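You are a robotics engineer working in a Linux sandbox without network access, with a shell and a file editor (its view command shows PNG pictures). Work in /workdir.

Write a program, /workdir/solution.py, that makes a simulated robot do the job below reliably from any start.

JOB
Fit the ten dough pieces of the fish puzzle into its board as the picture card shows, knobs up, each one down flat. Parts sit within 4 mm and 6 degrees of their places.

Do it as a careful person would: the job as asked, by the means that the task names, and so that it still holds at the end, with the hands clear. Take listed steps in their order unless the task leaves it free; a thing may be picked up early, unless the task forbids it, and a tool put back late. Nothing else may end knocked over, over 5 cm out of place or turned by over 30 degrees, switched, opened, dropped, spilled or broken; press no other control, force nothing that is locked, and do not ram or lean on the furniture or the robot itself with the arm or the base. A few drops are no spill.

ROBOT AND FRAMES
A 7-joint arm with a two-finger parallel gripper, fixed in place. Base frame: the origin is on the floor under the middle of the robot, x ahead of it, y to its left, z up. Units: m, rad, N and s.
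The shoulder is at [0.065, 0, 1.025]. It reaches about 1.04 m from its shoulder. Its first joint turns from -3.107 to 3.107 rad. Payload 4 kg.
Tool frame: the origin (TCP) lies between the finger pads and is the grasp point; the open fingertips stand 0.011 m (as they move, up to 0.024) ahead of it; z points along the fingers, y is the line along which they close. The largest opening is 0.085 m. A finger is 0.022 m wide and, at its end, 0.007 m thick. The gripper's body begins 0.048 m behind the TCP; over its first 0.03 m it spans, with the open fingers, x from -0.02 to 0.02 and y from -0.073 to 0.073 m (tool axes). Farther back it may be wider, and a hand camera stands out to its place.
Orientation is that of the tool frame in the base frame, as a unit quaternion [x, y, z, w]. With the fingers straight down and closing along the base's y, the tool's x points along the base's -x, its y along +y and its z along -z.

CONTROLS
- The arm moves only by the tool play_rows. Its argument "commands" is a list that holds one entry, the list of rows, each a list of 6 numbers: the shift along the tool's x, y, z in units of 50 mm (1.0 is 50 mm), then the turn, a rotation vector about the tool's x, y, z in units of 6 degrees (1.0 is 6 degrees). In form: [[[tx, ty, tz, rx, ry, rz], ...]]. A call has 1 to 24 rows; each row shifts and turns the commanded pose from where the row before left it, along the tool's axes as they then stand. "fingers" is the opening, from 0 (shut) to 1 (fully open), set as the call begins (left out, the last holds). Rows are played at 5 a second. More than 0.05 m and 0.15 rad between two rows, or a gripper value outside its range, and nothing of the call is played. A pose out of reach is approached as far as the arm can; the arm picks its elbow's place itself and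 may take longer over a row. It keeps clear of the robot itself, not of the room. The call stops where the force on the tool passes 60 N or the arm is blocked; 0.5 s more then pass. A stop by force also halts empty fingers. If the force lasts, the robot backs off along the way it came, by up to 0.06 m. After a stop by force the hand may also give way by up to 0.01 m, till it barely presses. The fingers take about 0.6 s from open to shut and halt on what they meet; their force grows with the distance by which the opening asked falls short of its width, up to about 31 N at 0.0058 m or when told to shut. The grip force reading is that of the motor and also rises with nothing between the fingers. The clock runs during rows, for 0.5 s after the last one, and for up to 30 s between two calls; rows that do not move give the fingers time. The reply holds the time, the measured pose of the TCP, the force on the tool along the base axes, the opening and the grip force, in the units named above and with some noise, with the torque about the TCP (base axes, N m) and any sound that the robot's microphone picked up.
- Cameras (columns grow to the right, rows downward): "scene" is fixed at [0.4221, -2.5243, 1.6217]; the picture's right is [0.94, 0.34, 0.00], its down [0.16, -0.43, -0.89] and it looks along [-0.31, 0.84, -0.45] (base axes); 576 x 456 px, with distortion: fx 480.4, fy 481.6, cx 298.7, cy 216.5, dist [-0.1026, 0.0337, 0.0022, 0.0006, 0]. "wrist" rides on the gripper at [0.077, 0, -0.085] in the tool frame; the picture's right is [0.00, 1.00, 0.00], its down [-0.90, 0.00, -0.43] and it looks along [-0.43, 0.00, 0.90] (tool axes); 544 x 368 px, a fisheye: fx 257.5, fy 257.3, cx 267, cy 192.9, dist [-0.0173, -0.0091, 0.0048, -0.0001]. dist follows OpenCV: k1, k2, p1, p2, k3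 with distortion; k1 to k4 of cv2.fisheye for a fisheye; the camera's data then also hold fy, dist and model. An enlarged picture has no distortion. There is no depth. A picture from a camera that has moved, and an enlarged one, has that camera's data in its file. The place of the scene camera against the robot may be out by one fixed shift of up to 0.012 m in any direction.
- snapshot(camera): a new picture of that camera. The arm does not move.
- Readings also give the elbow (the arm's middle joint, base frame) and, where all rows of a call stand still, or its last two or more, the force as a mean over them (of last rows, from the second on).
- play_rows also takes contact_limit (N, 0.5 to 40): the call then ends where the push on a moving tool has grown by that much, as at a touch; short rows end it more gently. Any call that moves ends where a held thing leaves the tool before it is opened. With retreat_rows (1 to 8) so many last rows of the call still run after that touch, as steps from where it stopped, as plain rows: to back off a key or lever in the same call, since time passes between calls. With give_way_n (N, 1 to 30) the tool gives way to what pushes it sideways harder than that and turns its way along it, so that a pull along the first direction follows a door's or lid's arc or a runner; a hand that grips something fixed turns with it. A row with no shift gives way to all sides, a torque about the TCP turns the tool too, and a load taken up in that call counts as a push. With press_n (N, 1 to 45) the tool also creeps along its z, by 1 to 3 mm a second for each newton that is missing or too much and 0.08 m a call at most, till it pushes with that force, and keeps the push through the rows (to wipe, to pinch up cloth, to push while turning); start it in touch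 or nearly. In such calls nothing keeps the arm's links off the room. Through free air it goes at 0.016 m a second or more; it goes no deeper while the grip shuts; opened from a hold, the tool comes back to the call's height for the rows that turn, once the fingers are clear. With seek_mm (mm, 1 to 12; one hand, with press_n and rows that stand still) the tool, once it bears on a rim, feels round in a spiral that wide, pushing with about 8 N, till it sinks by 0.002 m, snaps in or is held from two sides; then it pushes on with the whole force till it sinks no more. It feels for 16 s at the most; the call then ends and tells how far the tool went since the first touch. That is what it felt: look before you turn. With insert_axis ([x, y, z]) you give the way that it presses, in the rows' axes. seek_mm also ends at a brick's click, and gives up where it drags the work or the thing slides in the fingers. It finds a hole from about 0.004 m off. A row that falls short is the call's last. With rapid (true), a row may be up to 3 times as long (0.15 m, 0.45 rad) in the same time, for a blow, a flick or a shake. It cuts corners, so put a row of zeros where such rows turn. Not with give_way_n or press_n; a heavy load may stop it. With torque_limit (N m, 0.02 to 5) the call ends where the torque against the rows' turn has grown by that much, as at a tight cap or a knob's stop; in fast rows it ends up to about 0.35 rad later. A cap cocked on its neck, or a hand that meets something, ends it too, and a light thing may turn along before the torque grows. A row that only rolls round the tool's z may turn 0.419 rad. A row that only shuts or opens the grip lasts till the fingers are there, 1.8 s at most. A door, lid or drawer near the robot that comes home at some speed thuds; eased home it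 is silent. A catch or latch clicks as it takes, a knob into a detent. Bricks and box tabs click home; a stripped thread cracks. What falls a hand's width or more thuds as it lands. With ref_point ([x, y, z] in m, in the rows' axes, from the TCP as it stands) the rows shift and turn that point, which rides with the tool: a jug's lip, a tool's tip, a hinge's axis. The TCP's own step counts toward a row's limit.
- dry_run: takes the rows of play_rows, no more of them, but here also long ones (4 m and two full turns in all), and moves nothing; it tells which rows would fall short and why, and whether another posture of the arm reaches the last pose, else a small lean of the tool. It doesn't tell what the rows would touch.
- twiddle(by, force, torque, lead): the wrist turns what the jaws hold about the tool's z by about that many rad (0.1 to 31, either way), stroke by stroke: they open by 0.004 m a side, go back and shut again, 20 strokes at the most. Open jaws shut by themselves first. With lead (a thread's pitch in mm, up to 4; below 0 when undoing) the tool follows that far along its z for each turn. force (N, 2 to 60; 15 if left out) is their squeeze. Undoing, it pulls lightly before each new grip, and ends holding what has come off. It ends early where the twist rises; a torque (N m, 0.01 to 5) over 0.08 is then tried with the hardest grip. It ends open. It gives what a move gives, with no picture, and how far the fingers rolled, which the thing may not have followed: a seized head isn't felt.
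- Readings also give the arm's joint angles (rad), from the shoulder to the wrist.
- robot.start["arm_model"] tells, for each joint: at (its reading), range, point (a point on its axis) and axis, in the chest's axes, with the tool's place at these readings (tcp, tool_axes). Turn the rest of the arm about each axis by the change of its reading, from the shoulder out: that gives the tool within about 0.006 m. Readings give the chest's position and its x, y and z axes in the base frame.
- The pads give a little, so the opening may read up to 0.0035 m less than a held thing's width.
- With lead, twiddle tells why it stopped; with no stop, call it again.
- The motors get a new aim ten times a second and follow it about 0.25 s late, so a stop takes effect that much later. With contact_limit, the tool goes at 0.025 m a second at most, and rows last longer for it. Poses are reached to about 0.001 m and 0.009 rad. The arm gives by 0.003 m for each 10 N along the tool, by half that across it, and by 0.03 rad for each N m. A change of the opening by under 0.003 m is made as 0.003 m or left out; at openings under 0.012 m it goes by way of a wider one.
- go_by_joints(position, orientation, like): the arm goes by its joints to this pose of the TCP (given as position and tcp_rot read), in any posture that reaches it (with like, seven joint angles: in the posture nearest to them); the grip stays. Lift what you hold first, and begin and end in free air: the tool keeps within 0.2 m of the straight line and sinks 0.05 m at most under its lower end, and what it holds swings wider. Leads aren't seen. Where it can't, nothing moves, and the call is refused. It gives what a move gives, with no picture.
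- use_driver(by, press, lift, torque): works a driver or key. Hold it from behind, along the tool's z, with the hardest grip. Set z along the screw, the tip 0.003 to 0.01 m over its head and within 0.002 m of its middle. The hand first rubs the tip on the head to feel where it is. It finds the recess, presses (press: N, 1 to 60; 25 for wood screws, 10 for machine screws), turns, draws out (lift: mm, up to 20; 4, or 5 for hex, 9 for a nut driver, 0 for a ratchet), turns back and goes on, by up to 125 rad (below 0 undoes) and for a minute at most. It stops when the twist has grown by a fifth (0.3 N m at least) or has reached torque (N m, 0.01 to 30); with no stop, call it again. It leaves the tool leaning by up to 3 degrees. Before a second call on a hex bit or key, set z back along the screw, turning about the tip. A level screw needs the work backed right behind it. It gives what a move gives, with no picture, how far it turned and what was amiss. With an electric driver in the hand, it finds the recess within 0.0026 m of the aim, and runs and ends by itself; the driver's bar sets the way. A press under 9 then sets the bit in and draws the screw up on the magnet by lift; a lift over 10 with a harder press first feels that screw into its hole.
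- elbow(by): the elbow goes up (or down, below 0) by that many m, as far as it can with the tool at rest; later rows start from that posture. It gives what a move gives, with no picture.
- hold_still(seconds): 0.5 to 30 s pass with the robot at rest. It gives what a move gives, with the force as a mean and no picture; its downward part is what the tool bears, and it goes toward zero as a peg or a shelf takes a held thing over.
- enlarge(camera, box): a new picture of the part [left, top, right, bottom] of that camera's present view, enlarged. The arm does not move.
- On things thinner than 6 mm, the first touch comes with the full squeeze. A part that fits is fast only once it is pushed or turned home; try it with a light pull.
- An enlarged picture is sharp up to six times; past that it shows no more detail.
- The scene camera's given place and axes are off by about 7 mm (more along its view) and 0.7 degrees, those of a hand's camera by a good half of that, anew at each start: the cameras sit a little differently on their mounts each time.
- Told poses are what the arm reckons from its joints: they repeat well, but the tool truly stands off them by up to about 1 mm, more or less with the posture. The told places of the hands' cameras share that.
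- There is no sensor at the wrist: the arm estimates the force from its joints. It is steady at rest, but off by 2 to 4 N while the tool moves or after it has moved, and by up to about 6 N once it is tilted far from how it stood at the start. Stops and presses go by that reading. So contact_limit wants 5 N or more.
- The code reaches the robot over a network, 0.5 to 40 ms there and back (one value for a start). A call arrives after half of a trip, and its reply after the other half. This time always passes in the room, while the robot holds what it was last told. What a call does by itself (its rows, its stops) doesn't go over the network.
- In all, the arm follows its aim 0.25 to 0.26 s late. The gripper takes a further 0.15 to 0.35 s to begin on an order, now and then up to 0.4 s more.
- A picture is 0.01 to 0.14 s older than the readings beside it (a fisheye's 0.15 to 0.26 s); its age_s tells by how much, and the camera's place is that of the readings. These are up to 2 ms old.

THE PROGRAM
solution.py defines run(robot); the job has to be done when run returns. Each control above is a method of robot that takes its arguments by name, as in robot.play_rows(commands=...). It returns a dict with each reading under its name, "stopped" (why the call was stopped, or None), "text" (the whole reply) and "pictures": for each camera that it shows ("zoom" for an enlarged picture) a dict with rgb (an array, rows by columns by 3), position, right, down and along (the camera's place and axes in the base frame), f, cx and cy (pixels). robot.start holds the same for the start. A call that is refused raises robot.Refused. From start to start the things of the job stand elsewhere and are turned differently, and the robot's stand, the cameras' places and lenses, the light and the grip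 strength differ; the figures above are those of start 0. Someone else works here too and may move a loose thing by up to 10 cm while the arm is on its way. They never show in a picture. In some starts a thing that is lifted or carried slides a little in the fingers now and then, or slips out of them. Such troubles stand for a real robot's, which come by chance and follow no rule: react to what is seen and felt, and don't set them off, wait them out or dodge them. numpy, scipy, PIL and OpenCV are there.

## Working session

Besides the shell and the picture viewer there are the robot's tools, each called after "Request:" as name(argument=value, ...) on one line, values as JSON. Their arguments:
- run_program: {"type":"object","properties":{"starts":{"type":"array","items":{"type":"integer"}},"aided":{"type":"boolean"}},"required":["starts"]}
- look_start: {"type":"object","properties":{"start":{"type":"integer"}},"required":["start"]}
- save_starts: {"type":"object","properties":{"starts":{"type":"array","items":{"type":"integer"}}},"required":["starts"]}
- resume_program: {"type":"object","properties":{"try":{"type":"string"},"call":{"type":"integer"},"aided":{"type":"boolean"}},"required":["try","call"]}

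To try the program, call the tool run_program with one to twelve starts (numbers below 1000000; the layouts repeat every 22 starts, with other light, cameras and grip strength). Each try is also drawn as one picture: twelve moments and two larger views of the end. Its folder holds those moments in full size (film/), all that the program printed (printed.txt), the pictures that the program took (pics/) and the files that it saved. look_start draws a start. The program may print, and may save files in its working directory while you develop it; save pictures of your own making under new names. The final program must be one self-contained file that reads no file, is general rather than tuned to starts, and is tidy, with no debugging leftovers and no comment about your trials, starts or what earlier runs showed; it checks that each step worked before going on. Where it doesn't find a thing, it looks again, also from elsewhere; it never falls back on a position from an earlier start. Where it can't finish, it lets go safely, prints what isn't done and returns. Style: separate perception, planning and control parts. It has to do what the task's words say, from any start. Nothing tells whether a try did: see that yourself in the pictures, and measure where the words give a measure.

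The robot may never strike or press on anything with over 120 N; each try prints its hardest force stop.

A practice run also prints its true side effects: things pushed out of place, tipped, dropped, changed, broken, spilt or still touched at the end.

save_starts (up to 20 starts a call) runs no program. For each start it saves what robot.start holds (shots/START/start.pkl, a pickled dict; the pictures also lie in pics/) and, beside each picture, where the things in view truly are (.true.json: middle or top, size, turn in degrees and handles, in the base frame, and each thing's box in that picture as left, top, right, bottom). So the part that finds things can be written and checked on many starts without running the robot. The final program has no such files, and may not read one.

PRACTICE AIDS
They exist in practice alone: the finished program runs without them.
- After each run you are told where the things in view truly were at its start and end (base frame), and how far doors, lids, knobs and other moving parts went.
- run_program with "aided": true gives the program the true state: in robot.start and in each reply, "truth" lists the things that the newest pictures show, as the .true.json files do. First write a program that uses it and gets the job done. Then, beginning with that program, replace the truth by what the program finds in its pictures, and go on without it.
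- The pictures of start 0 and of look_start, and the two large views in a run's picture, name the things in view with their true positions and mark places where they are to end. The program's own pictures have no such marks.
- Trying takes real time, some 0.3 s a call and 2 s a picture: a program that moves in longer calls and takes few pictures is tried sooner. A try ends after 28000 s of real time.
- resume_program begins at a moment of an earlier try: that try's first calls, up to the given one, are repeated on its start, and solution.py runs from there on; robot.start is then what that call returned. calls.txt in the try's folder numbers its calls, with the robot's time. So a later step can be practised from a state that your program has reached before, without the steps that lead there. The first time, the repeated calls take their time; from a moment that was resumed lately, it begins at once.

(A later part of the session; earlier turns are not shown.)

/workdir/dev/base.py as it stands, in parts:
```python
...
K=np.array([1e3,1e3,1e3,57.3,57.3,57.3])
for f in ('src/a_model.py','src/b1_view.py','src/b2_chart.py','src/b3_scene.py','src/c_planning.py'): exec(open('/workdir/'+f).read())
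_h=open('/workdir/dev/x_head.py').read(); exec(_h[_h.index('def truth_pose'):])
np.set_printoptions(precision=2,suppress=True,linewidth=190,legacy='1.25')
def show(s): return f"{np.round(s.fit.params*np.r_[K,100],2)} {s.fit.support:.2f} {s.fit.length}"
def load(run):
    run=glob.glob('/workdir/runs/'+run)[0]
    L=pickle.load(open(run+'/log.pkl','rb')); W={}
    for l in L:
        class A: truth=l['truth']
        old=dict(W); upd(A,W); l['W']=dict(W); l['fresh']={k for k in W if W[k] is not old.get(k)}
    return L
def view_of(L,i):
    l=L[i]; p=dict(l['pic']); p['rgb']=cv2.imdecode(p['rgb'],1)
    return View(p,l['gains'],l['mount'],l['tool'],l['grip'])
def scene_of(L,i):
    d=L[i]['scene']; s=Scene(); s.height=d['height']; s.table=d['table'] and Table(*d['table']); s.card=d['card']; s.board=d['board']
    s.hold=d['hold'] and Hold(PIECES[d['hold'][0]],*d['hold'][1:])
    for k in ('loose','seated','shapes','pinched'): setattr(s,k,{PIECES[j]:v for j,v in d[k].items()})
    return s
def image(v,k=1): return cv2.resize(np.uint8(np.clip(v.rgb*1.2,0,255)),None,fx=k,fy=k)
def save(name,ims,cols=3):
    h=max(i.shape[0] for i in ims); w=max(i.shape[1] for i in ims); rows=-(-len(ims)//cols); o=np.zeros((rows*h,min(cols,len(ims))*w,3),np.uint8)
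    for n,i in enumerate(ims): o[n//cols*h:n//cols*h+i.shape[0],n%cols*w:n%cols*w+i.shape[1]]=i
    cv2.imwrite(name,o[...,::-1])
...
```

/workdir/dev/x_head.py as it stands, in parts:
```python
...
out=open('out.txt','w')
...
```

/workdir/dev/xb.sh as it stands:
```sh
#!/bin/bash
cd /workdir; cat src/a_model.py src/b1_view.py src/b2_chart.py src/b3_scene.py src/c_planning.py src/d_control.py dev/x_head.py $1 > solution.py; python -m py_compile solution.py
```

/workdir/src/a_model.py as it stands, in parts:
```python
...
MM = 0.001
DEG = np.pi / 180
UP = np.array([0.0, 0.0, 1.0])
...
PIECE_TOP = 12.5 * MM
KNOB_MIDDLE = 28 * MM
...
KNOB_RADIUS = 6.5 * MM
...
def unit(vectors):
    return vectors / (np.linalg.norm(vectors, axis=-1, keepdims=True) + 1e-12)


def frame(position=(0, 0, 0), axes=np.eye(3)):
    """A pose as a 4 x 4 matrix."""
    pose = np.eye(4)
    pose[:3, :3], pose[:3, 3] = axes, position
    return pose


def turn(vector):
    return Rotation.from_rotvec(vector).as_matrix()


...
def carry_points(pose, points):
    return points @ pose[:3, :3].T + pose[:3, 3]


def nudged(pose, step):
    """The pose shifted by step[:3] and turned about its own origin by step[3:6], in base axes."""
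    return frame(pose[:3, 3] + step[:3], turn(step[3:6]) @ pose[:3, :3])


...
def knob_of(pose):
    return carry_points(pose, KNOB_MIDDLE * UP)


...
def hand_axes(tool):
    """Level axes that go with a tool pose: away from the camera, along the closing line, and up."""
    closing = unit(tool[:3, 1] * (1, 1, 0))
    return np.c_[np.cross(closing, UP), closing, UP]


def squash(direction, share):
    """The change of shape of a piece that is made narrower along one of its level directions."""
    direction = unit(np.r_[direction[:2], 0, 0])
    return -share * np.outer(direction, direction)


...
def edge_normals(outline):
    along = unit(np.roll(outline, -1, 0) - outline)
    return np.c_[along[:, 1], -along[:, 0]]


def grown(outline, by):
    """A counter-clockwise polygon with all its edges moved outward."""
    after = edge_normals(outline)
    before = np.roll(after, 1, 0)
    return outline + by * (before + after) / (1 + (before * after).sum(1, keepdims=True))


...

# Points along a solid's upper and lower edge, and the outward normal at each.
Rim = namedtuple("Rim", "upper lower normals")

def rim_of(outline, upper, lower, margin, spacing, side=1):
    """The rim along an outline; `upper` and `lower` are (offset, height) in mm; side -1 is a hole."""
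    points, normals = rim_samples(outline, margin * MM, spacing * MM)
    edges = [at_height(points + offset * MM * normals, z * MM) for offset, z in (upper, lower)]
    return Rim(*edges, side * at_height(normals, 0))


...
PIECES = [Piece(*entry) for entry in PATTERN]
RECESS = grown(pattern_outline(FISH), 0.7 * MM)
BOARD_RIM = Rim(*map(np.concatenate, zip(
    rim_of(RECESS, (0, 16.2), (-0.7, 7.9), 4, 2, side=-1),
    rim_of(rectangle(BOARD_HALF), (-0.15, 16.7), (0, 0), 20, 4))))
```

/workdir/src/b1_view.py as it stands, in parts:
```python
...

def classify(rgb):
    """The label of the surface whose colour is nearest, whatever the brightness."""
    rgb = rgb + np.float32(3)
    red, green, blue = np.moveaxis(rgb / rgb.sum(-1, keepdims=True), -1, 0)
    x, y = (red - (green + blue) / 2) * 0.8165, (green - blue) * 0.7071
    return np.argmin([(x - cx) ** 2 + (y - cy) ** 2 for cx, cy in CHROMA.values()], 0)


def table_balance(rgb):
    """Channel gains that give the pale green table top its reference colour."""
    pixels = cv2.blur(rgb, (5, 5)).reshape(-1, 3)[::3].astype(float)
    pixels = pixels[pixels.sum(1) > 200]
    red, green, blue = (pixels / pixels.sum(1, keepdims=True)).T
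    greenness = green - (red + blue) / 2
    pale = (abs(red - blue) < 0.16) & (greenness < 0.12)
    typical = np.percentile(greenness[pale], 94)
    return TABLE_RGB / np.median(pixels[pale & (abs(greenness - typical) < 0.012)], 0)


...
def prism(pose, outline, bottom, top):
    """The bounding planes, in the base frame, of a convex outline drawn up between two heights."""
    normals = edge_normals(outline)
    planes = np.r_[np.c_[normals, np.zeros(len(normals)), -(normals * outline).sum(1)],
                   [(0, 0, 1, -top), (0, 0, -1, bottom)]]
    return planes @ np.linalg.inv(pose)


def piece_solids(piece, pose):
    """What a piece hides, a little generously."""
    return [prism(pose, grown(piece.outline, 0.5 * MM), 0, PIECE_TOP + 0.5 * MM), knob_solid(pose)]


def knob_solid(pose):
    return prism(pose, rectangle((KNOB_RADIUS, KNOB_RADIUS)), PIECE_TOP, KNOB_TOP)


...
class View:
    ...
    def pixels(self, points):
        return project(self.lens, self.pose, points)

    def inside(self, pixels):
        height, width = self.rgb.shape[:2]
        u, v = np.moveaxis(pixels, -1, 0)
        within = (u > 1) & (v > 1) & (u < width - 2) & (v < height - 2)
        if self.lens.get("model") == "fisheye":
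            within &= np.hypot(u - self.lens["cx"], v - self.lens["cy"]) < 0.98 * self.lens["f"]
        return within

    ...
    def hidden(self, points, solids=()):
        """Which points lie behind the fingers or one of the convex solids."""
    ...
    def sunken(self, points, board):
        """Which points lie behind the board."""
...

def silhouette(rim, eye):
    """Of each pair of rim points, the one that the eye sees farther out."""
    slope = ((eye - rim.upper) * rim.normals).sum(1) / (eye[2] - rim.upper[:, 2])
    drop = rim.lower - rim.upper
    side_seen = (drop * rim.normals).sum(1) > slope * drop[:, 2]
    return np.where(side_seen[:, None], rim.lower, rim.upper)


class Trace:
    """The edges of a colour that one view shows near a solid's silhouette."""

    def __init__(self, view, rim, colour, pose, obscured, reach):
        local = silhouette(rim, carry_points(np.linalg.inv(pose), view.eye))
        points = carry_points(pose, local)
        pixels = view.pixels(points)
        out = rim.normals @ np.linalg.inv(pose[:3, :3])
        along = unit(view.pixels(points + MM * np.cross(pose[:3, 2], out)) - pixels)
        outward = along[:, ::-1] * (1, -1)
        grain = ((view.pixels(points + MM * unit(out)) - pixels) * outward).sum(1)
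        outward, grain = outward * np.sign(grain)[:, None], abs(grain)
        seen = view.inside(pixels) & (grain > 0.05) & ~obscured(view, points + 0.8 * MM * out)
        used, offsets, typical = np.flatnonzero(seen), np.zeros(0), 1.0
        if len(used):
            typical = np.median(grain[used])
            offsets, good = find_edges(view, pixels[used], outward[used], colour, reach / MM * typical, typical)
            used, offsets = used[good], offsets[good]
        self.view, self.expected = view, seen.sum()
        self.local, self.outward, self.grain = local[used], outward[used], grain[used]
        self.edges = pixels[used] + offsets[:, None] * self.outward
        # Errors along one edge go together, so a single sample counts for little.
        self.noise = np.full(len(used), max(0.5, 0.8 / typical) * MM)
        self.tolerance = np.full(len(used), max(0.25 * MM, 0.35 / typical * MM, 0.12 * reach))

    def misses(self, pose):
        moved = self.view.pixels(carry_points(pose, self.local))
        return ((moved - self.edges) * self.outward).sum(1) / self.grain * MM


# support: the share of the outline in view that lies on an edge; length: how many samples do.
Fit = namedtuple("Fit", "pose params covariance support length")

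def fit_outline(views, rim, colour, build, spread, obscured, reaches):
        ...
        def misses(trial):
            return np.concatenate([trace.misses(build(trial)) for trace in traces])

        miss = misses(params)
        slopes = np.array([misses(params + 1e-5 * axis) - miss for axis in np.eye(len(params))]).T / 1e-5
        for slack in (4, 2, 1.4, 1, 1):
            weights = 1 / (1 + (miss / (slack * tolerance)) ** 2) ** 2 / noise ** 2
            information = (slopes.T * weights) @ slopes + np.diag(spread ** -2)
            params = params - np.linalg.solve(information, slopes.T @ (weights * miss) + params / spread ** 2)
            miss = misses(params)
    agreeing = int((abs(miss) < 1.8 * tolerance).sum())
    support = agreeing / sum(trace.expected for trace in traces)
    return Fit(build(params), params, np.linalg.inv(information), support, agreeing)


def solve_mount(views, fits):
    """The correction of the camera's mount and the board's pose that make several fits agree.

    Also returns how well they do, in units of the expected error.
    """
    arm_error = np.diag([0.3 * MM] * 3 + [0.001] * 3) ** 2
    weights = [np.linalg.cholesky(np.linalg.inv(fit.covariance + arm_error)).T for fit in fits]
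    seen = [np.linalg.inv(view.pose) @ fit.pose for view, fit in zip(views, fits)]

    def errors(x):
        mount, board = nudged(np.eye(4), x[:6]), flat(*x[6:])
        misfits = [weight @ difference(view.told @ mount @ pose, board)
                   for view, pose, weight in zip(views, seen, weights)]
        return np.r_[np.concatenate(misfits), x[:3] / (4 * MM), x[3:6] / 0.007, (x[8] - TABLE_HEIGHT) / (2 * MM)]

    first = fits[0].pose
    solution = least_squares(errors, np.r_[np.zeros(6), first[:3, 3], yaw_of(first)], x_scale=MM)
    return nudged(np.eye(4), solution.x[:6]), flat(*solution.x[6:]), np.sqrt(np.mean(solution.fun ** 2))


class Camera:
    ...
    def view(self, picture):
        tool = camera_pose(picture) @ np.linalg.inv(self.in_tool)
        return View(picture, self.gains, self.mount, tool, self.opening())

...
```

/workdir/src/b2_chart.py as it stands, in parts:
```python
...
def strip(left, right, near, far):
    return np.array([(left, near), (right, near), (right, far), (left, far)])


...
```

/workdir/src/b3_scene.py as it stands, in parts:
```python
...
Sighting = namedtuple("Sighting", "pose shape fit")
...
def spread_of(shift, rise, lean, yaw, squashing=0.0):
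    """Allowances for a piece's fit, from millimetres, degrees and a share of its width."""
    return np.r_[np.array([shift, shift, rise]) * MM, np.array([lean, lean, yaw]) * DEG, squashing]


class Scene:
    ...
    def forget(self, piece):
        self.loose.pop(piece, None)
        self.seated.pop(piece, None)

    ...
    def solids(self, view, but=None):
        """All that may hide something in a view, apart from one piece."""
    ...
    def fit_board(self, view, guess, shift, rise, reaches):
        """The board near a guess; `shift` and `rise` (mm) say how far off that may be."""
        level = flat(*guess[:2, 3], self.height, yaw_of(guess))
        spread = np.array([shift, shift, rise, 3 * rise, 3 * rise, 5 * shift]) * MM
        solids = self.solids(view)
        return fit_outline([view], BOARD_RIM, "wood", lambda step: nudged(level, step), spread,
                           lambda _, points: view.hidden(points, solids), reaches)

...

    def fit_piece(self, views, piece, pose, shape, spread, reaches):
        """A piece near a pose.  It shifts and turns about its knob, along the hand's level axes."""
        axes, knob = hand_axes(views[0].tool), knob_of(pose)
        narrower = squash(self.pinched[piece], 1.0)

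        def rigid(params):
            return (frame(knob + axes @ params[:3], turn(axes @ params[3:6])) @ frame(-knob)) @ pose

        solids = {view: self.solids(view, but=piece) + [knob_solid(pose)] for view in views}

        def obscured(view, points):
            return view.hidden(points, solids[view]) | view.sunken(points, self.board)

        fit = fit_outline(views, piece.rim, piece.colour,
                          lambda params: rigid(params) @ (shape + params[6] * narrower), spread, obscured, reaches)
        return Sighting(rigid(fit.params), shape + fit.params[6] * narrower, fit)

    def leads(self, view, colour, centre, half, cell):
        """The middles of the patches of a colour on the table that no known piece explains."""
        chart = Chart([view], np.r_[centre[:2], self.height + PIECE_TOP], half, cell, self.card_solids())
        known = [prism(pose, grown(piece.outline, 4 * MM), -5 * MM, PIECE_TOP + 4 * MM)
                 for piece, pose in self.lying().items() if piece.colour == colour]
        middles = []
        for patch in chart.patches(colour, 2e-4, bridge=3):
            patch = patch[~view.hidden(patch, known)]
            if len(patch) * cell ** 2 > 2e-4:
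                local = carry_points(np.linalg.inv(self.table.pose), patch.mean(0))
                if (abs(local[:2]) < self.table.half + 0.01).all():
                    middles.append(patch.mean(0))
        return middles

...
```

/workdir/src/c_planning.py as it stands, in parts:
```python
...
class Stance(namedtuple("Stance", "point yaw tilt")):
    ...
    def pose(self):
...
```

```bash
cd /workdir; grep -n -A42 "CARRY orange lower tail" runs/034_start3/out.txt | grep -v -E "settle|neighbour|held|board|pic" | cut -c1-190 | head -34; echo ----; grep -n -B12 -A10 "ROUTE" runs/034_start1/out.txt | grep -E "travel|ROUTE|CARRY" | cut -c1-190; echo; grep -h floor runs/034_start*/out.txt | cut -c1-120
```

```text
177:CARRY orange lower tail 0.5 16 False t 268.2
178-   ROUTE cost 31.4
179-   travel 2 [-0.1  0.7  0.8  0.3  0.  -0.2] sag 0.002 [1.319, 0.819, -0.08, 1.466, -2.705, -0.895, 1.309]
181-   loose [-0.08  0.89 -0.    0.   -0.   -0.64  0.  ] 0.71 60
183-   pinch 11.83 0.0131 5.0
184-   steady 0.0123 2.1
186-   pinched [-0.23 -0.22 -0.01 -0.01  0.01  0.69 -4.3 ] 0.87 59
187-   travel 1 [ 1.   1.5 -0.5  0.1  0.1  0.3] sag 0.008 [0.567, 0.73, -0.318, 1.627, -2.494, -0.709, 1.883]
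192-   align [ 0.37  0.78 33.9   0.11  0.17  0.05] seat [0.02 0.12 0.1 ] slide 0.8 1.5
202-   align [-0.31 -0.22  0.09  0.02 -0.18  0.05] seat [0.02 0.12 0.11] slide 0.9 1.7
205-   half down 0.00012107212526294362 1.6 [-0.5, 0.2, -0.6]
211-   floor [ 0.52  0.13 -0.01  0.02 -0.17  0.11] [0.31 0.57 0.22] [-2.57 -0.65 15.93]
212-   travel 1 [-0.2  0.7  0.1  0.2 -0.1  0. ] sag 0.037 [0.361, 0.784, -0.738, 1.717, -2.22, -0.874, 1.597]
215-   confirm orange lower tail [ 0.25  1.14  0.    0.    0.   -0.26 -2.99] 0.73 92
216-   confirm orange lower tail [  0.23   1.02   0.     0.     0.     0.04 -10.19] 0.68 86
217-   confirm orange lower tail [  0.18   0.87   0.     0.     0.     0.26 -17.44] 0.66 84
218-   travel 1 [-0.2 -0.7  1.1 -0.1  0.1  0.1] sag 0.037 [0.344, 0.757, -0.77, 1.693, -2.26, -0.927, 1.641]
----
436-CARRY orange upper middle 8.7 32 False t 643.7
437-   travel 3 [ 0.  -0.5  0.5  0.2  0.4  0. ] sag -0.000 [1.183, 1.239, 0.122, 0.616, -0.08, 0.731, -0.086]
445:   ROUTE cost 38.6
446-   travel 2 [ 0.4  1.  -1.1 -0.2 -0.   0.2] sag 0.028 [1.326, 1.29, 0.855, 0.597, -0.272, 1.569, -1.803]

   floor [ 0.37  0.08  0.11  0.36 -0.1   0.18] [0.12 0.26 0.22] [-3.35 -0.42 16.45]
   floor [-0.06 -0.29  0.34 -0.27 -0.04 -0.14] [ 0.1  -0.27 -0.11] [-3.03 -0.33 16.49]
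   floor [-0.09 -0.23  0.29 -0.23 -0.04 -0.21] [ 0.18 -0.76 -0.12] [-3.57 -0.32 16.1 ]
   floor [-0.34 -0.45  0.57  0.23 -0.03 -0.  ] [-0.07 -0.45 -0.34] [-2.4  -0.86 15.98]
   floor [-0.2   0.11  0.64  0.49  0.05 -0.  ] [0.03 0.11 0.21] [-2.47  0.56 14.86]
   floor [-0.09  0.54  0.48  0.07 -0.13  0.15] [-0.28  0.83 -0.16] [-3.02 -0.07 16.03]
   floor [ 0.18  0.22  0.23 -0.1  -0.15 -0.13] [0.18 0.67 0.45] [-0.19 -0.26 14.34]
   floor [ 0.02  0.19  0.3  -0.08  0.15 -0.13] [0.29 0.1  0.04] [-3.71 -0.48 16.21]
   floor [ 0.37  0.13  0.43 -0.14  0.13  0.09] [ 0.22  0.33 -0.05] [-1.84 -0.08 16.15]
   floor [0.2  0.71 0.51 0.08 0.02 0.13] [-0.4   1.3  -0.59] [-4.42 -0.69 16.89]
   floor [ 0.23  0.03  0.71 -0.21  0.29  0.02] [ 0.73  0.19 -0.08] [-3.02 -0.82 16.82]
   floor [ 0.02  0.54  0.17  0.32  0.17 -0.01] [-0.28  0.39  0.09] [-4.27  0.06 17.18]
   floor [ 0.15  0.02  0.29 -0.03  0.04 -0.03] [0.1  0.09 0.01] [-3.51  0.32 16.93]
   floor [ 0.03  0.07 -0.05  0.08  0.17 -0.18] [-0.01  0.07  0.09] [-3.28 -0.03 16.92]
   floor [-0.18  0.3   0.51  0.15 -0.08 -0.07] [-0.44  0.39  0.37] [-1.91 -0.19 15.66]
   floor [ 0.23 -0.18  0.42 -0.17  0.06  0.05] [0.26 0.19 0.17] [-3.97 -0.56 16.73]
   floor [-0.07 -0.13  0.16  0.08  0.19  0.04] [-0.07 -0.23  0.46] [-3.29 -0.16 17.11]
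   floor [ 0.37  0.48  0.42  1.13 -0.49  0.04] [-0.02  0.71  0.77] [-2.89 -1.05 15.08]
   floor [ 0.16  0.22  0.32 -0.07  0.11 -0.13] [-0.31  0.61  0.34] [-3.42  0.36 16.78]
   floor [-0.16 -0.21  0.17  0.07 -0.1  -0.11] [-0.08 -0.36 -0.05] [-3.03  0.22 16.64]
   floor [0.23 0.04 0.57 0.1  0.1  0.17] [0.02 0.65 1.39] [-2.71 -0.07 16.31]
   floor [-0.09  0.12  0.05  1.43 -0.81  0.12] [-0.48 -0.05  0.6 ] [-3.16 -0.31 17.32]
   floor [ 0.36  0.03 -0.11 -0.12 -0.09  0.16] [0.23 0.25 0.12] [-3.14 -0.44 15.97]
   floor [ 0.26  0.22  0.44 -0.04 -0.23  0.2 ] [-0.09  0.36  0.13] [-2.36 -0.36 16.21]
   floor [ 0.52  0.13 -0.01  0.02 -0.17  0.11] [0.31 0.57 0.22] [-2.57 -0.65 15.93]
   floor [ 0.41 -0.21  0.49  0.06 -0.33 -0.15] [ 0.39  0.11 -0.01] [-2.12 -0.16 16.32]
```

```bash
cd /workdir; sed -n 160,179p runs/034_start3/out.txt | cut -c1-150; sed -n 218,232p runs/034_start3/out.txt | cut -c1-150; grep -A8 "half down" runs/034_start1/out.txt | grep -E "settle|floor" | cut -c1-40 | tr '\n' ' ' | sed 's/ \+/ /g; s/settle//g; s/floor[^]]*/\n/g' | head -12
```

```text
   travel 2 [-0.2 -0.3  0.2 -0.2 -0.1 -0. ] sag 0.033 [-0.073, 0.855, -0.634, 1.607, 0.367, 0.67, 0.778]
  pic 47 pick call 235 t 241.9
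   loose [-0.27 -0.31 -0.   -0.    0.    0.2  -0.  ] 0.96 113
   settle [-0.27 -0.18  0.31]
   pinch 10.83 0.0116 2.1
   steady 0.0112 1.7
  pic 48 pick call 240 t 248.5
   pinched [-0.07 -0.38 -0.02 -0.01  0.03 -0.64 -6.27] 0.95 60
The blue top fin: the arm stopped: stopped in row 7: the held thing left the tool; the commanded pose is now the measured one.
   travel 1 [-0.4 -0.3 -0.1  0.  -0.3  0. ] sag 0.010 [0.15, 0.536, -0.447, 1.691, 0.208, 0.768, 0.257]
  pic 49 spot call 249 t 257.8
   travel 1 [ 0.1  0.2 -0.2  0.1  0.1  0.2] sag 0.011 [0.154, 0.627, -0.398, 1.796, 0.255, 0.581, 0.251]
  pic 50 examine call 253 t 260.5
   board [ 0.57  0.44 -0.02 -0.02 -0.05  0.01] 0.68 147
   travel 2 [ 0.2 -0.1 -0.5  0.2 -0.3 -0.2] sag 0.071 [-0.555, 0.944, -0.892, 2.021, 0.379, 0.185, 0.904]
  pic 51 examine call 258 t 268.2
   accept [('blue top fin', 52, 0.88, 0.88), ('blue top fin', 52, 0.86, 0.86), ('blue top fin', 53, 0.83, 0.83)]
CARRY orange lower tail 0.5 16 False t 268.2
   ROUTE cost 31.4
   travel 2 [-0.1  0.7  0.8  0.3  0.  -0.2] sag 0.002 [1.319, 0.819, -0.08, 1.466, -2.705, -0.895, 1.309]
   travel 1 [-0.2 -0.7  1.1 -0.1  0.1  0.1] sag 0.037 [0.344, 0.757, -0.77, 1.693, -2.26, -0.927, 1.641]
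  pic 58 examine call 317 t 332.2
   board [-0.28  0.08 -0.04 -0.01  0.02  0.  ] 0.73 217
   travel 2 [-0.2  0.7 -0.1  0.2 -0.1 -0.2] sag 0.007 [1.018, 0.819, -0.253, 1.756, -2.021, -0.958, 0.74]
  pic 59 examine call 321 t 335.6
   accept [('orange lower tail', -43, 0.47, 0.94), ('orange lower tail', -43, 0.65, 0.74), ('orange lower tail', -43, 0.54, 0.82)]
CARRY purple upper tail 0.5 24 False t 335.6
The purple upper tail: the arm fell short of its aim.
CARRY purple upper tail 0.5 24 False t 348.7
The purple upper tail: the arm fell short of its aim.
CARRY purple upper tail 0.5 24 False t 353.9
The purple upper tail: the arm fell short of its aim.
CARRY purple upper tail 0.5 24 False t 359.1
The purple upper tail: the arm fell short of its aim.
CARRY purple upper tail 0.5 24 False t 364.3
  [ 0.37 0.08 -0.19]  [ 0.37 0.08 -0.19]  [ 0.37 0.08 -0.19]  [ 0.37 0.08 -0.19]  [ 0.37 0.08 -0.19] 
] 
] 
]  [-0.34 -0.45 0.27]  [-0.34 -0.45 0.27]  [-0.34 -0.45 0.27]  [-0.34 -0.45 0.27] 
]  [-0.2 0.11 0.34] 
]  [-0.08 0.44 0.18]  [-0.08 0.54 0.28]  [-0.08 0.54 0.28]  [-0.08 0.54 0.18] 
] 
] 
]  [0.37 0.13 0.13]  [0.37 0.13 0.13]  [0.37 0.13 0.13]  [0.37 0.13 0.13] 
]  [0.2 0.71 0.21]  [0.2 0.71 0.21]  [0.2 0.71 0.21]  [0.2 0.71 0.21] 
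]  [0.24 0.03 0.41] 
```

```bash
cd /workdir; cat > dev/find.sh <<'EOF'
#!/bin/bash
# lines matching a pattern with the number of the last picture before them
awk -v pat="$2" '$1=="pic"{p=$2} $0~pat{print "pic " p ":" substr($0,1,150)}' runs/$1/out.txt
EOF
chmod +x dev/find.sh; dev/find.sh 034_start2 "confirm.* 0\.[0-7][0-9] [0-9]+$" | awk '!s[$2]++'; dev/find.sh 034_start1 "confirm.* 0\.[0-7][0-9] [0-9]+$" | awk '!s[$2]++'; dev/find.sh 034_start3 "confirm.* 0\.[0-7][0-9] [0-9]+$" | awk '!s[$2]++';  for s in 1 2 3; do dev/find.sh 034_start$s "  board.* 0\.[0-5][0-9]? [0-9]+$"; done; dev/find.sh 034_start2 "slid.*0.00 0"
```

```text
pic 86:   confirm green rear [-0.34 -0.16  0.   -0.   -0.    0.1   0.45] 0.77 102
pic 127:   confirm yellow head [0. 0. 0. 0. 0. 0. 0.] 0.00 0
pic 145:   confirm orange upper middle [ 0.36  0.14 -0.   -0.    0.   -0.5   0.75] 0.72 71
pic 147:   confirm green rear [ 0.25  1.39 -0.    0.    0.    0.72  2.54] 0.63 99
pic 92:   confirm orange upper middle [ 0.82  1.74  0.    0.   -0.    0.38 -1.97] 0.35 24
pic 109:   confirm red upper front [ 0.36 -0.27 -0.    0.   -0.   -0.03 -0.76] 0.69 73
pic 114:   confirm yellow head [ 0.39 -0.08  0.   -0.   -0.    0.36  0.34] 0.71 97
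pic 118:   confirm red upper front [ 0.56 -0.24  0.    0.   -0.   -0.07 -0.1 ] 0.78 111
pic 57:   confirm orange lower tail [ 0.25  1.14  0.    0.    0.   -0.26 -2.99] 0.73 92
pic 79:   board [ 0.31  0.09 -0.    0.01 -0.01  0.13] 0.52 76
pic 117:   board [ 0.2   0.2  -0.11 -0.05 -0.05 -0.01] 0.45 73
pic 119:   board [ 0.1  -0.24 -0.12 -0.01 -0.08 -0.03] 0.51 117
pic 121:   board [ 0.36 -0.15  0.21  0.03 -0.   -0.02] 0.55 76
pic 101:   board [ 0.02 -0.06 -0.55  0.03 -0.02  0.05] 0.5 35
pic 104:   board [ 0.04  0.12 -0.03 -0.05  0.    0.07] 0.41 33
pic 106:   board [ 0.51 -0.05  0.31 -0.07 -0.03  0.1 ] 0.38 30
pic 108:   board [ 0.47 -0.09  0.02 -0.08  0.02  0.11] 0.38 30
pic 110:   board [ 0.51  0.01 -0.05 -0.05  0.06  0.08] 0.48 30
pic 112:   board [ 0.34 -0.09  0.22 -0.04 -0.01  0.08] 0.46 33
pic 121:   board [-0.36 -0.8  -0.39  0.09 -0.03  0.21] 0.55 81
pic 126:   slid [0. 0. 0. 0. 0. 0. 0.] 0.00 0awk: warning: escape sequence `\.' treated as plain `.'
awk: warning: escape sequence `\.' treated as plain `.'
awk: warning: escape sequence `\.' treated as plain `.'
awk: warning: escape sequence `\.' treated as plain `.'
awk: warning: escape sequence `\.' treated as plain `.'
awk: warning: escape sequence `\.' treated as plain `.'
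```

```bash
cd /workdir; cat >> dev/base.py <<'EOF'
def edges(v,rim,colour,pose,obscured,reach=1,im=None,k=1):
    """yellow: expected silhouette, green: agreeing edges, red: others"""
    if im is None: im=image(v,k)
    P=carry_points(pose,silhouette(rim,carry_points(np.linalg.inv(pose),v.eye))); out=rim.normals@np.linalg.inv(pose[:3,:3])
    h=obscured(v,P+0.8*MM*out); t=Trace(v,rim,colour,pose,obscured,reach*MM)
    def dot(q,c):
        if abs(q).max()<5000: cv2.circle(im,tuple(np.int32((q*k+(k-1)/2)*16)),20,c,-1,cv2.LINE_AA,4)
    for q,hh in zip(v.pixels(P),h):
        if not hh: dot(q,(0,0,0))
    if len(t.edges):
        for q,m,tol in zip(t.edges,t.misses(pose),t.tolerance): dot(q,(0,255,255) if abs(m)<1.8*tol else (255,0,255))
    return im
def piece_edges(S,v,piece,pose,shape,**k):
    sol=S.solids(v,but=piece)+[knob_solid(pose)]
    return edges(v,piece.rim,piece.colour,pose@shape,lambda v,p:v.hidden(p,sol)|v.sunken(p,S.board),**k)
def board_edges(S,v,pose,**k):
    sol=S.solids(v); return edges(v,BOARD_RIM,'wood',pose,lambda v,p:v.hidden(p,sol),**k)
EOF
cat > /tmp/a.py <<'EOF'
exec(open('/workdir/dev/base.py').read())
print=lambda *a,**k:None
ims=[]
Ls={s:load('034_start%d'%s) for s in (1,2,3)}
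for s,i,k in ((2,86,5),(2,147,5),(3,57,7),(1,118,1),(1,92,3)):
    L=Ls[s]; S=scene_of(L,i); v=view_of(L,i); p=PIECES[k]; S.forget(p)
    g=S.fit_piece([v],p,S.board@p.place,S.shapes[p],spread_of(2,0,0,3,0.04),(6,3,2,1)); ims.append(piece_edges(S,v,p,g.pose,g.shape))
L=Ls[2]; S=scene_of(L,106); v=view_of(L,106); ims.append(board_edges(S,v,S.fit_board(v,S.board,1.5,0.7,(4,2,1)).pose))
save('/tmp/a.png',ims)
EOF
python /tmp/a.py
```

```text
(no output)
```

View /tmp/a.png

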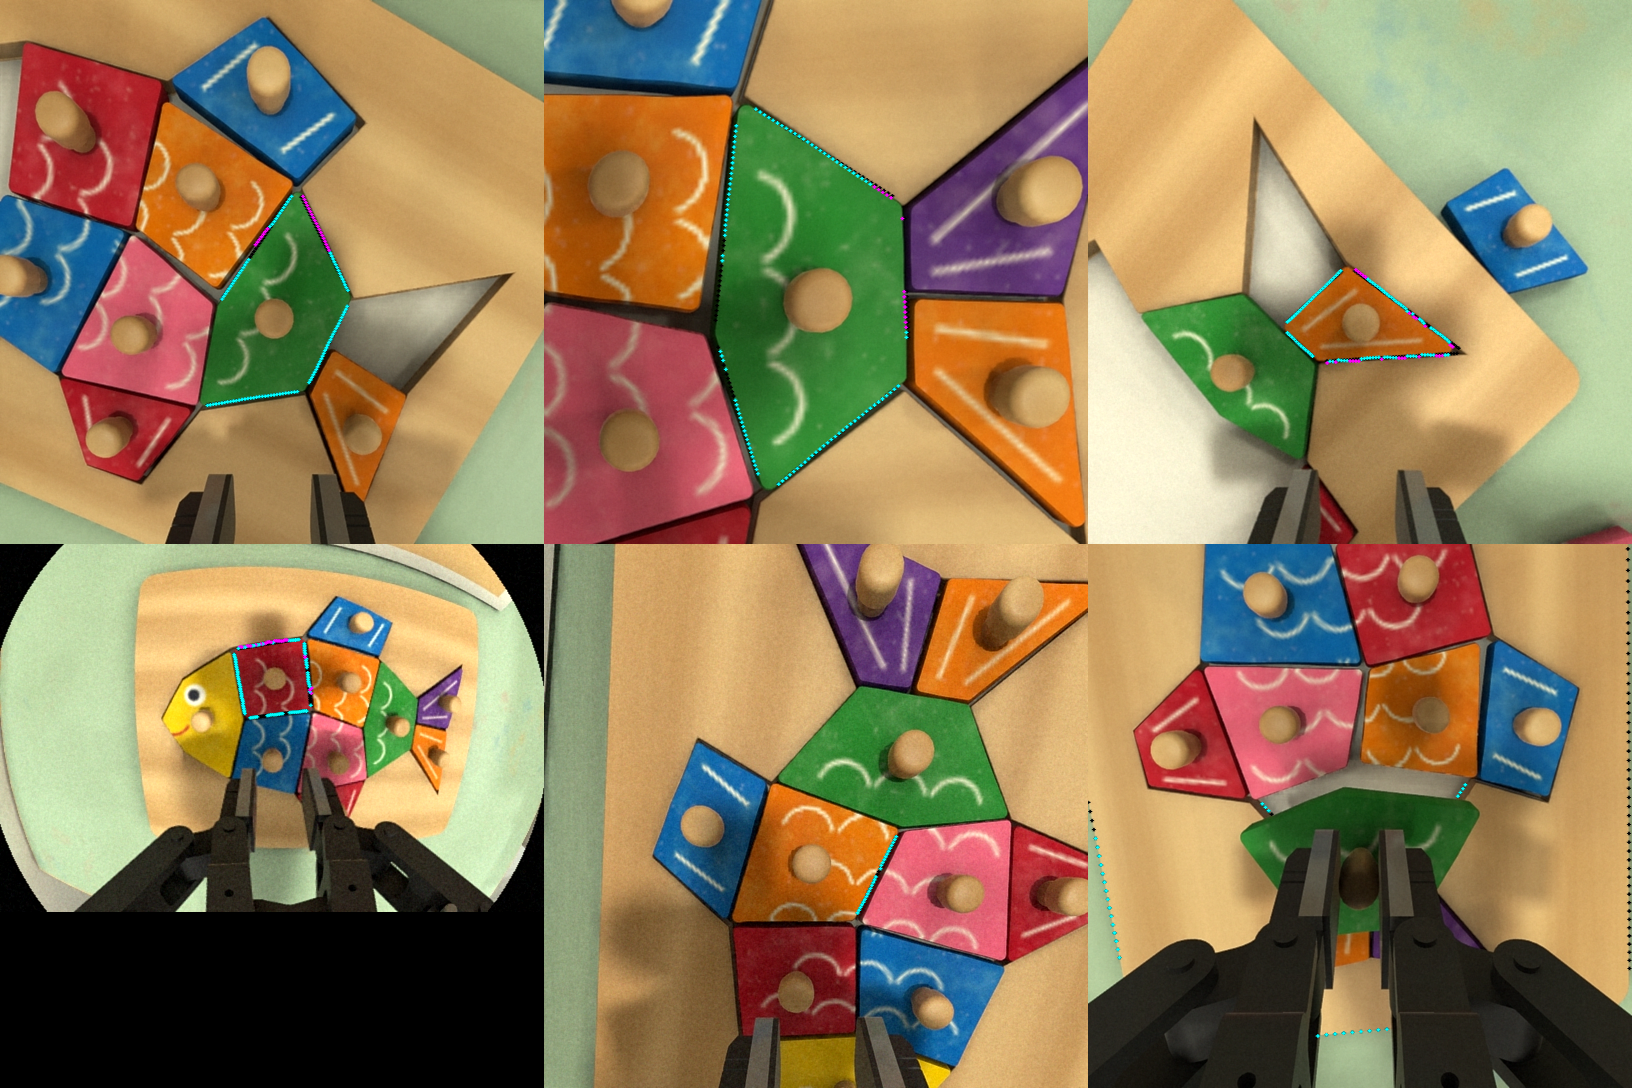

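```bash
cd /workdir; cat > dev/edit.py <<'EOF'
def sub(path, old, new):
    path='/workdir/src/'+path; s=open(path).read()
    assert s.count(old)==1, (s.count(old), path, old[:70])
    open(path,'w').write(s.replace(old,new))
def between(path, a, b, new):
    path='/workdir/src/'+path; s=open(path).read()
    assert s.count(a)==1, (s.count(a), a); i=s.index(a); j=s.index(b,i+1)
    open(path,'w').write(s[:i]+new+s[j:])
A,B1,B2,B3,C,D='a_model.py','b1_view.py','b2_chart.py','b3_scene.py','c_planning.py','d_control.py'
EOF
python - <<'EOF'
exec(open('/workdir/dev/edit.py').read())
sub(B1,'''    """What a piece hides, a little generously."""
    return [prism(pose, grown(piece.outline, 0.5 * MM), 0, PIECE_TOP + 0.5 * MM), knob_solid(pose)]''',
'''    """What a piece hides; not the upper edge of a neighbour that lies level with it."""
    return [prism(pose, grown(piece.outline, 0.5 * MM), 0, PIECE_TOP - MM), knob_solid(pose)]''')
sub(B1,'''        seen = view.inside(pixels) & (grain > 0.05) & ~obscured(view, points + 0.8 * MM * out)''',
'''        margin = (2.2 * grain[:, None] + 4) * outward
        seen = view.inside(pixels - margin) & view.inside(pixels + margin) & (grain > 0.05)
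        seen &= ~obscured(view, points + 0.8 * MM * out)''')
sub(B1,"(abs(miss) < 1.8 * tolerance)","(abs(miss) < np.maximum(1.8 * tolerance, 0.65 * MM))")
EOF
cat > dev/t9.py <<'EOF'
exec(open('/workdir/dev/base.py').read())
import builtins; P=builtins.print
print=lambda *a,**k:None
runs=sys.argv[1:]
cases=[]
for r in runs:
    L=load(r); txt=open(glob.glob('/workdir/runs/'+r)[0]+'/out.txt').read().split('\n'); seen=set()
    for t in txt:
        w=t.split()
        if w and w[0]=='pic': i=int(w[1])
        if w and w[0]=='confirm' and i not in seen:
            seen.add(i); k=[p.name for p in PIECES].index(t.split('[')[0].strip()[8:]); W=L[i]['W']
            if abs(W[k][2,3]-0.738)<0.002: cases.append((r,i,k,scene_of(L,i),view_of(L,i),L[i]['tag']))
src=open('/workdir/src/b1_view.py').read(); a=src.index('def classify'); b=src.index('def table_balance')
import re
for c in (3,8,14):
    exec(re.sub(r'float32\(\d+\)','float32(%d)'%c,src[a:b])); R=[]
    for r,i,k,S,v,tag in cases:
        p=PIECES[k]; S.forget(p); row=[]
        base=S.board@p.place
        e=np.random.default_rng(i).integers(len(p.outline)); n=np.r_[edge_normals(p.outline)[e],0]; piv=np.r_[p.outline[e],0]; w=((piv[:2]-p.outline)@n[:2]).max()
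        tilt=frame(piv)@frame(axes=turn(np.cross(UP,n)*-0.009/w))@frame(-piv)
        for H in (np.eye(4),frame(-0.0125*UP),tilt):
            S2=scene_of.__globals__['Scene'](); S2.__dict__.update(S.__dict__); S2.board=base@H@np.linalg.inv(p.place)
            g=S2.fit_piece([v],p,base@H,S.shapes[p],spread_of(2,0,0,3,0.04),(6,3,2,1)); row+=[g.fit.support,g.fit.length/len(p.rim.upper)]
        R.append(row)
    R=np.array(R); P(c,len(R),'pos',np.percentile(R[:,0],[0,5,10,25,50]),'cov',np.percentile(R[:,1],[0,5,10,50]),'raised',np.percentile(R[:,2],[50,90,100]),'tilted',np.percentile(R[:,4],[25,50,75,90,100]))
    P('   worst',[(cases[j][0][4:],cases[j][1],cases[j][2],round(R[j,0],2)) for j in np.argsort(R[:,0])[:4]])
EOF
python dev/t9.py 034_start1 034_start2 034_start3
```

```text
3 55 pos [0.71 0.78 0.81 0.89 0.94] cov [0.28 0.34 0.48 0.89] raised [0.66 0.82 1.  ] tilted [0.74 0.81 0.91 0.98 1.  ]
   worst [('start1', 114, 0, 0.71), ('start2', 147, 5, 0.77), ('start2', 145, 3, 0.77), ('start2', 51, 9, 0.78)]
8 55 pos [0.71 0.79 0.86 0.89 0.93] cov [0.29 0.34 0.48 0.88] raised [0.67 0.83 1.  ] tilted [0.73 0.8  0.9  0.98 1.  ]
   worst [('start1', 114, 0, 0.71), ('start1', 118, 1, 0.76), ('start2', 51, 9, 0.77), ('start1', 113, 5, 0.8)]
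14 55 pos [0.72 0.78 0.83 0.87 0.93] cov [0.25 0.33 0.48 0.86] raised [0.67 0.8  0.97] tilted [0.69 0.8  0.9  0.98 1.  ]
   worst [('start1', 114, 0, 0.72), ('start2', 51, 9, 0.74), ('start1', 118, 1, 0.76), ('start1', 113, 5, 0.79)]
```

```bash
cd /workdir; python - <<'EOF'
exec(open('/workdir/dev/edit.py').read())
between(A,'# Points along a solid\'s upper and lower edge','def rim_of','''class Rim(namedtuple("Rim", "upper lower normals")):
    """Points along a solid's upper and lower edge, and the outward normal at each."""

    def silhouette(self, eye):
        """The points that the eye sees farthest out, with their normals and tangents."""
        slope = ((eye - self.upper) * self.normals).sum(1) / (eye[2] - self.upper[:, 2])
        drop = self.lower - self.upper
        side_seen = (drop * self.normals).sum(1) > slope * drop[:, 2]
        return np.where(side_seen[:, None], self.lower, self.upper), self.normals, np.cross(UP, self.normals)


class Ball(namedtuple("Ball", "centre radius")):
    """The head of a knob."""

    def silhouette(self, eye):
        """Like a rim's, without the part where the stem shows."""
        sight = unit(eye - self.centre)
        first = unit(np.cross(sight, (1, 0, 0)))
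        angles = np.arange(0, 360, 9)[:, None] * DEG
        normals = np.cos(angles) * first + np.sin(angles) * np.cross(sight, first)
        normals = normals[normals[:, 2] > -0.06]
        return self.centre + self.radius * normals, normals, np.cross(sight, normals)


''')
sub(A,'RECESS = grown','KNOB = Ball(KNOB_MIDDLE * UP, KNOB_RADIUS)\nRECESS = grown')
between(B1,'def silhouette(rim, eye):','class Trace:','''# Something to seek in pictures: a rim or ball, its colour, and a test for the points that a view can't see.
Feature = namedtuple("Feature", "solid colour obscured")


''')
between(B1,'''    """The edges of a colour that one view shows near a solid's silhouette."""''','        outward = along[:, ::-1]','''    """The edges that one view shows near a feature's silhouette."""

    def __init__(self, view, feature, pose, reach):
        solid, colour, obscured = feature
        local, normals, tangents = solid.silhouette(carry_points(np.linalg.inv(pose), view.eye))
        points = carry_points(pose, local)
        pixels = view.pixels(points)
        out = normals @ np.linalg.inv(pose[:3, :3])
        along = unit(view.pixels(carry_points(pose, local + MM * tangents)) - pixels)
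''')
sub(B1,'''        return ((moved - self.edges) * self.outward).sum(1) / self.grain * MM
''','''        return ((moved - self.edges) * self.outward).sum(1) / self.grain * MM

    def agreeing(self, pose):
        return int((abs(self.misses(pose)) < np.maximum(1.8 * self.tolerance, 0.65 * MM)).sum())
''')
between(B1,'# support: the share','def solve_mount','''# support: the share of the first feature's outline in view that lies on an edge;
# length: how many of its samples do; extra: how many samples of the other features do.
Fit = namedtuple("Fit", "pose params covariance support length extra")


def fit_outline(views, features, build, spread, reaches):
    """Fits the silhouettes of a thing's features to the edges of their colours.

    `build` turns parameters into the thing's pose, `spread` is how far each parameter may be
    from zero, and `reaches` are the shrinking distances (mm) within which edges are sought.
    """
    spread = np.array(spread, float) + 1e-7
    params = np.zeros(len(spread))
    for reach in reaches:
        traces = [Trace(view, feature, build(params), reach * MM) for feature in features for view in views]
        outlines, others = traces[:len(views)], traces[len(views):]
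        if sum(len(trace.edges) for trace in outlines) < 8:
            return Fit(build(0 * params), 0 * params, np.diag(spread ** 2), 0.0, 0, 0)
        noise = np.concatenate([trace.noise for trace in traces])
        tolerance = np.concatenate([trace.tolerance for trace in traces])

        def misses(trial):
            pose = build(trial)
            return np.concatenate([trace.misses(pose) for trace in traces])

        miss = misses(params)
        slopes = np.array([misses(params + 1e-5 * axis) - miss for axis in np.eye(len(params))]).T / 1e-5
        for slack in (4, 2, 1.4, 1, 1):
            weights = 1 / (1 + (miss / (slack * tolerance)) ** 2) ** 2 / noise ** 2
            information = (slopes.T * weights) @ slopes + np.diag(spread ** -2)
            params = params - np.linalg.solve(information, slopes.T @ (weights * miss) + params / spread ** 2)
            miss = misses(params)
    pose = build(params)
    length, extra = (sum(trace.agreeing(pose) for trace in group) for group in (outlines, others))
    support = length / sum(trace.expected for trace in outlines)
    return Fit(pose, params, np.linalg.inv(information), support, length, extra)


''')
sub(B1,'np.float32(3)','np.float32(7)')
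sub(B3,'''        return fit_outline([view], BOARD_RIM, "wood", lambda step: nudged(level, step), spread,
                           lambda _, points: view.hidden(points, solids), reaches)''','''        rim = Feature(BOARD_RIM, "wood", lambda _, points: view.hidden(points, solids))
        return fit_outline([view], [rim], lambda step: nudged(level, step), spread, reaches)''')
between(B3,'    def fit_piece(self','    def leads(self','''    def fit_piece(self, views, piece, pose, shape, spread, reaches, with_knob=False):
        """A piece near a pose.  It shifts and turns about its knob, along the hand's level axes."""
        axes, knob = hand_axes(views[0].tool), knob_of(pose)
        narrower = squash(self.pinched[piece], 1.0)
        solids = {view: self.solids(view, but=piece) for view in views}

        def rigid(params):
            return frame(knob + axes @ params[:3], turn(axes @ params[3:6])) @ frame(-knob) @ pose

        def obscured(view, points):
            return view.hidden(points, solids[view] + [knob_solid(pose)]) | view.sunken(points, self.board)

        features = [Feature(piece.rim, piece.colour, obscured)]
        if with_knob:
            features.append(Feature(KNOB, "wood", lambda view, points: view.hidden(points, solids[view])))
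        fit = fit_outline(views, features, lambda params: rigid(params) @ (shape + params[6] * narrower),
                          spread, reaches)
        return Sighting(rigid(fit.params), shape + fit.params[6] * narrower, fit)

''')
s=open('/workdir/dev/base.py').read()
s=s.replace("silhouette(rim,carry_points(np.linalg.inv(pose),v.eye))","rim.silhouette(carry_points(np.linalg.inv(pose),v.eye))[0]").replace("out=rim.normals@","out=rim.silhouette(carry_points(np.linalg.inv(pose),v.eye))[1]@").replace("Trace(v,rim,colour,pose,obscured,reach*MM)","Trace(v,Feature(rim,colour,obscured),pose,reach*MM)")
s=s.replace("{s.fit.length}\"","{s.fit.length}+{s.fit.extra}\"")
s+='''
def cases_of(runs,word):
    for r in runs:
      for d in sorted(glob.glob('/workdir/runs/'+r)):
        L=load(d.split('/')[-1]); seen=set()
        for t in open(d+'/out.txt').read().split('\\n'):
            w=t.split()
            if w and w[0]=='pic': i=int(w[1])
            if w and w[0]==word and i not in seen: seen.add(i); yield d.split('/')[-1],L,i,t
'''
open('/workdir/dev/base.py','w').write(s)
s=open('/workdir/src/z_dev.py').read().replace("{s.fit.length}\"","{s.fit.length}+{s.fit.extra}\""); open('/workdir/src/z_dev.py','w').write(s)
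EOF
cat > dev/t10.py <<'EOF'
exec(open('/workdir/dev/base.py').read())
import builtins; P=builtins.print
print=lambda *a,**k:None
# knob's ball in the piece's frame
rows=[]
for r,L,i,t in cases_of(sys.argv[1:],'confirm'):
    k=[p.name for p in PIECES].index(t.split('[')[0].strip()[8:]); p=PIECES[k]; S=scene_of(L,i); v=view_of(L,i); W=L[i]['W']
    if abs(W[k][2,3]-0.738)>0.002: continue
    S.forget(p); g=S.fit_piece([v],p,S.board@p.place,S.shapes[p],spread_of(2,0,0,3,0.04),(6,3,2,1))
    if g.fit.length<0.6*len(p.rim.upper): continue
    T=g.pose@g.shape; c=KNOB.centre
    f=fit_outline([v],[Feature(KNOB,'wood',lambda v,q:v.hidden(q))],lambda x:T@frame(c+np.r_[x[:2],0],np.eye(3)*(1+x[2]))@frame(-c),[2*MM,2*MM,0.1],(3,2,1))
    e=carry_points(np.linalg.inv(T),v.eye)-c; rows.append([k,*f.params[:2]*1e3,6.5*(1+f.params[2]),*(e[:2]/e[2]),f.support,f.length])
R=np.array(rows); R=R[R[:,6]>0.6]; P(len(rows),len(R))
for k in range(10):
    q=R[R[:,0]==k]; P(k,len(q),q[:,1:4].mean(0),q[:,1:4].std(0),q[:,6].min().round(2))
A=np.r_[R[:,4],R[:,5]]; b=np.r_[R[:,1],R[:,2]]; P('dz',-(A@b)/(A@A),'radius',R[:,3].mean())
EOF
python dev/t10.py '034*'
```

```text
41 41
0 4 [-0.06 -0.03  6.91] [0.38 0.08 0.1 ] 0.77
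1 4 [0.02 0.05 7.11] [0.23 0.09 0.05] 0.82/workdir/dev/t10.py:16: RuntimeWarning: Mean of empty slice.
  q=R[R[:,0]==k]; P(k,len(q),q[:,1:4].mean(0),q[:,1:4].std(0),q[:,6].min().round(2))
numpy/_core/_methods.py:136: RuntimeWarning: invalid value encountered in divide
  ret = um.true_divide(
numpy/_core/_methods.py:222: RuntimeWarning: Degrees of freedom <= 0 for slice
  ret = _var(a, axis=axis, dtype=dtype, out=out, ddof=ddof,
numpy/_core/_methods.py:180: RuntimeWarning: invalid value encountered in divide
  arrmean = um.true_divide(arrmean, div, out=arrmean,
numpy/_core/_methods.py:211: RuntimeWarning: invalid value encountered in divide
  ret = um.true_divide(
Traceback (most recent call last):
  File "/workdir/dev/t10.py", line 16, in <module>
    q=R[R[:,0]==k]; P(k,len(q),q[:,1:4].mean(0),q[:,1:4].std(0),q[:,6].min().round(2))
                                                                ~~~~~~~~~~^^
ValueError: zero-size array to reduction operation minimum which has no identity
```

```bash
cd /workdir; sed -i 's/    q=R\[R\[:,0\]==k\]; P(/    q=R[R[:,0]==k]; len(q) and P(/; s/if abs(W\[k\]\[2,3\]-0.738)>0.002: continue/if not any(abs(W[j][2,3]-0.738)<0.002 for j in ((2,4) if k in (2,4) else (k,))): continue/' dev/t10.py; python dev/t10.py '034*'
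```

```text
49 49
0 4 [-0.06 -0.03  6.91] [0.38 0.08 0.1 ] 0.77
1 4 [0.02 0.05 7.11] [0.23 0.09 0.05] 0.82
2 8 [-0.17 -0.22  7.07] [0.22 0.16 0.03] 1.0
3 6 [-0.24  0.34  7.04] [0.23 0.39 0.06] 0.9
4 4 [-0.21 -0.07  7.08] [0.09 0.1  0.01] 0.92
5 11 [0.05 0.11 7.1 ] [0.25 0.09 0.03] 1.0
6 2 [0.02 0.12 7.06] [0.06 0.03 0.03] 1.0
7 3 [-0.09  0.23  7.02] [0.16 0.18 0.01] 0.75
8 3 [0.07 0.16 7.09] [0.05 0.3  0.03] 1.0
9 4 [0.13 0.08 7.09] [0.12 0.26 0.04] 1.0
dz 1.4709894435999307 radius 7.0611572237090146
```

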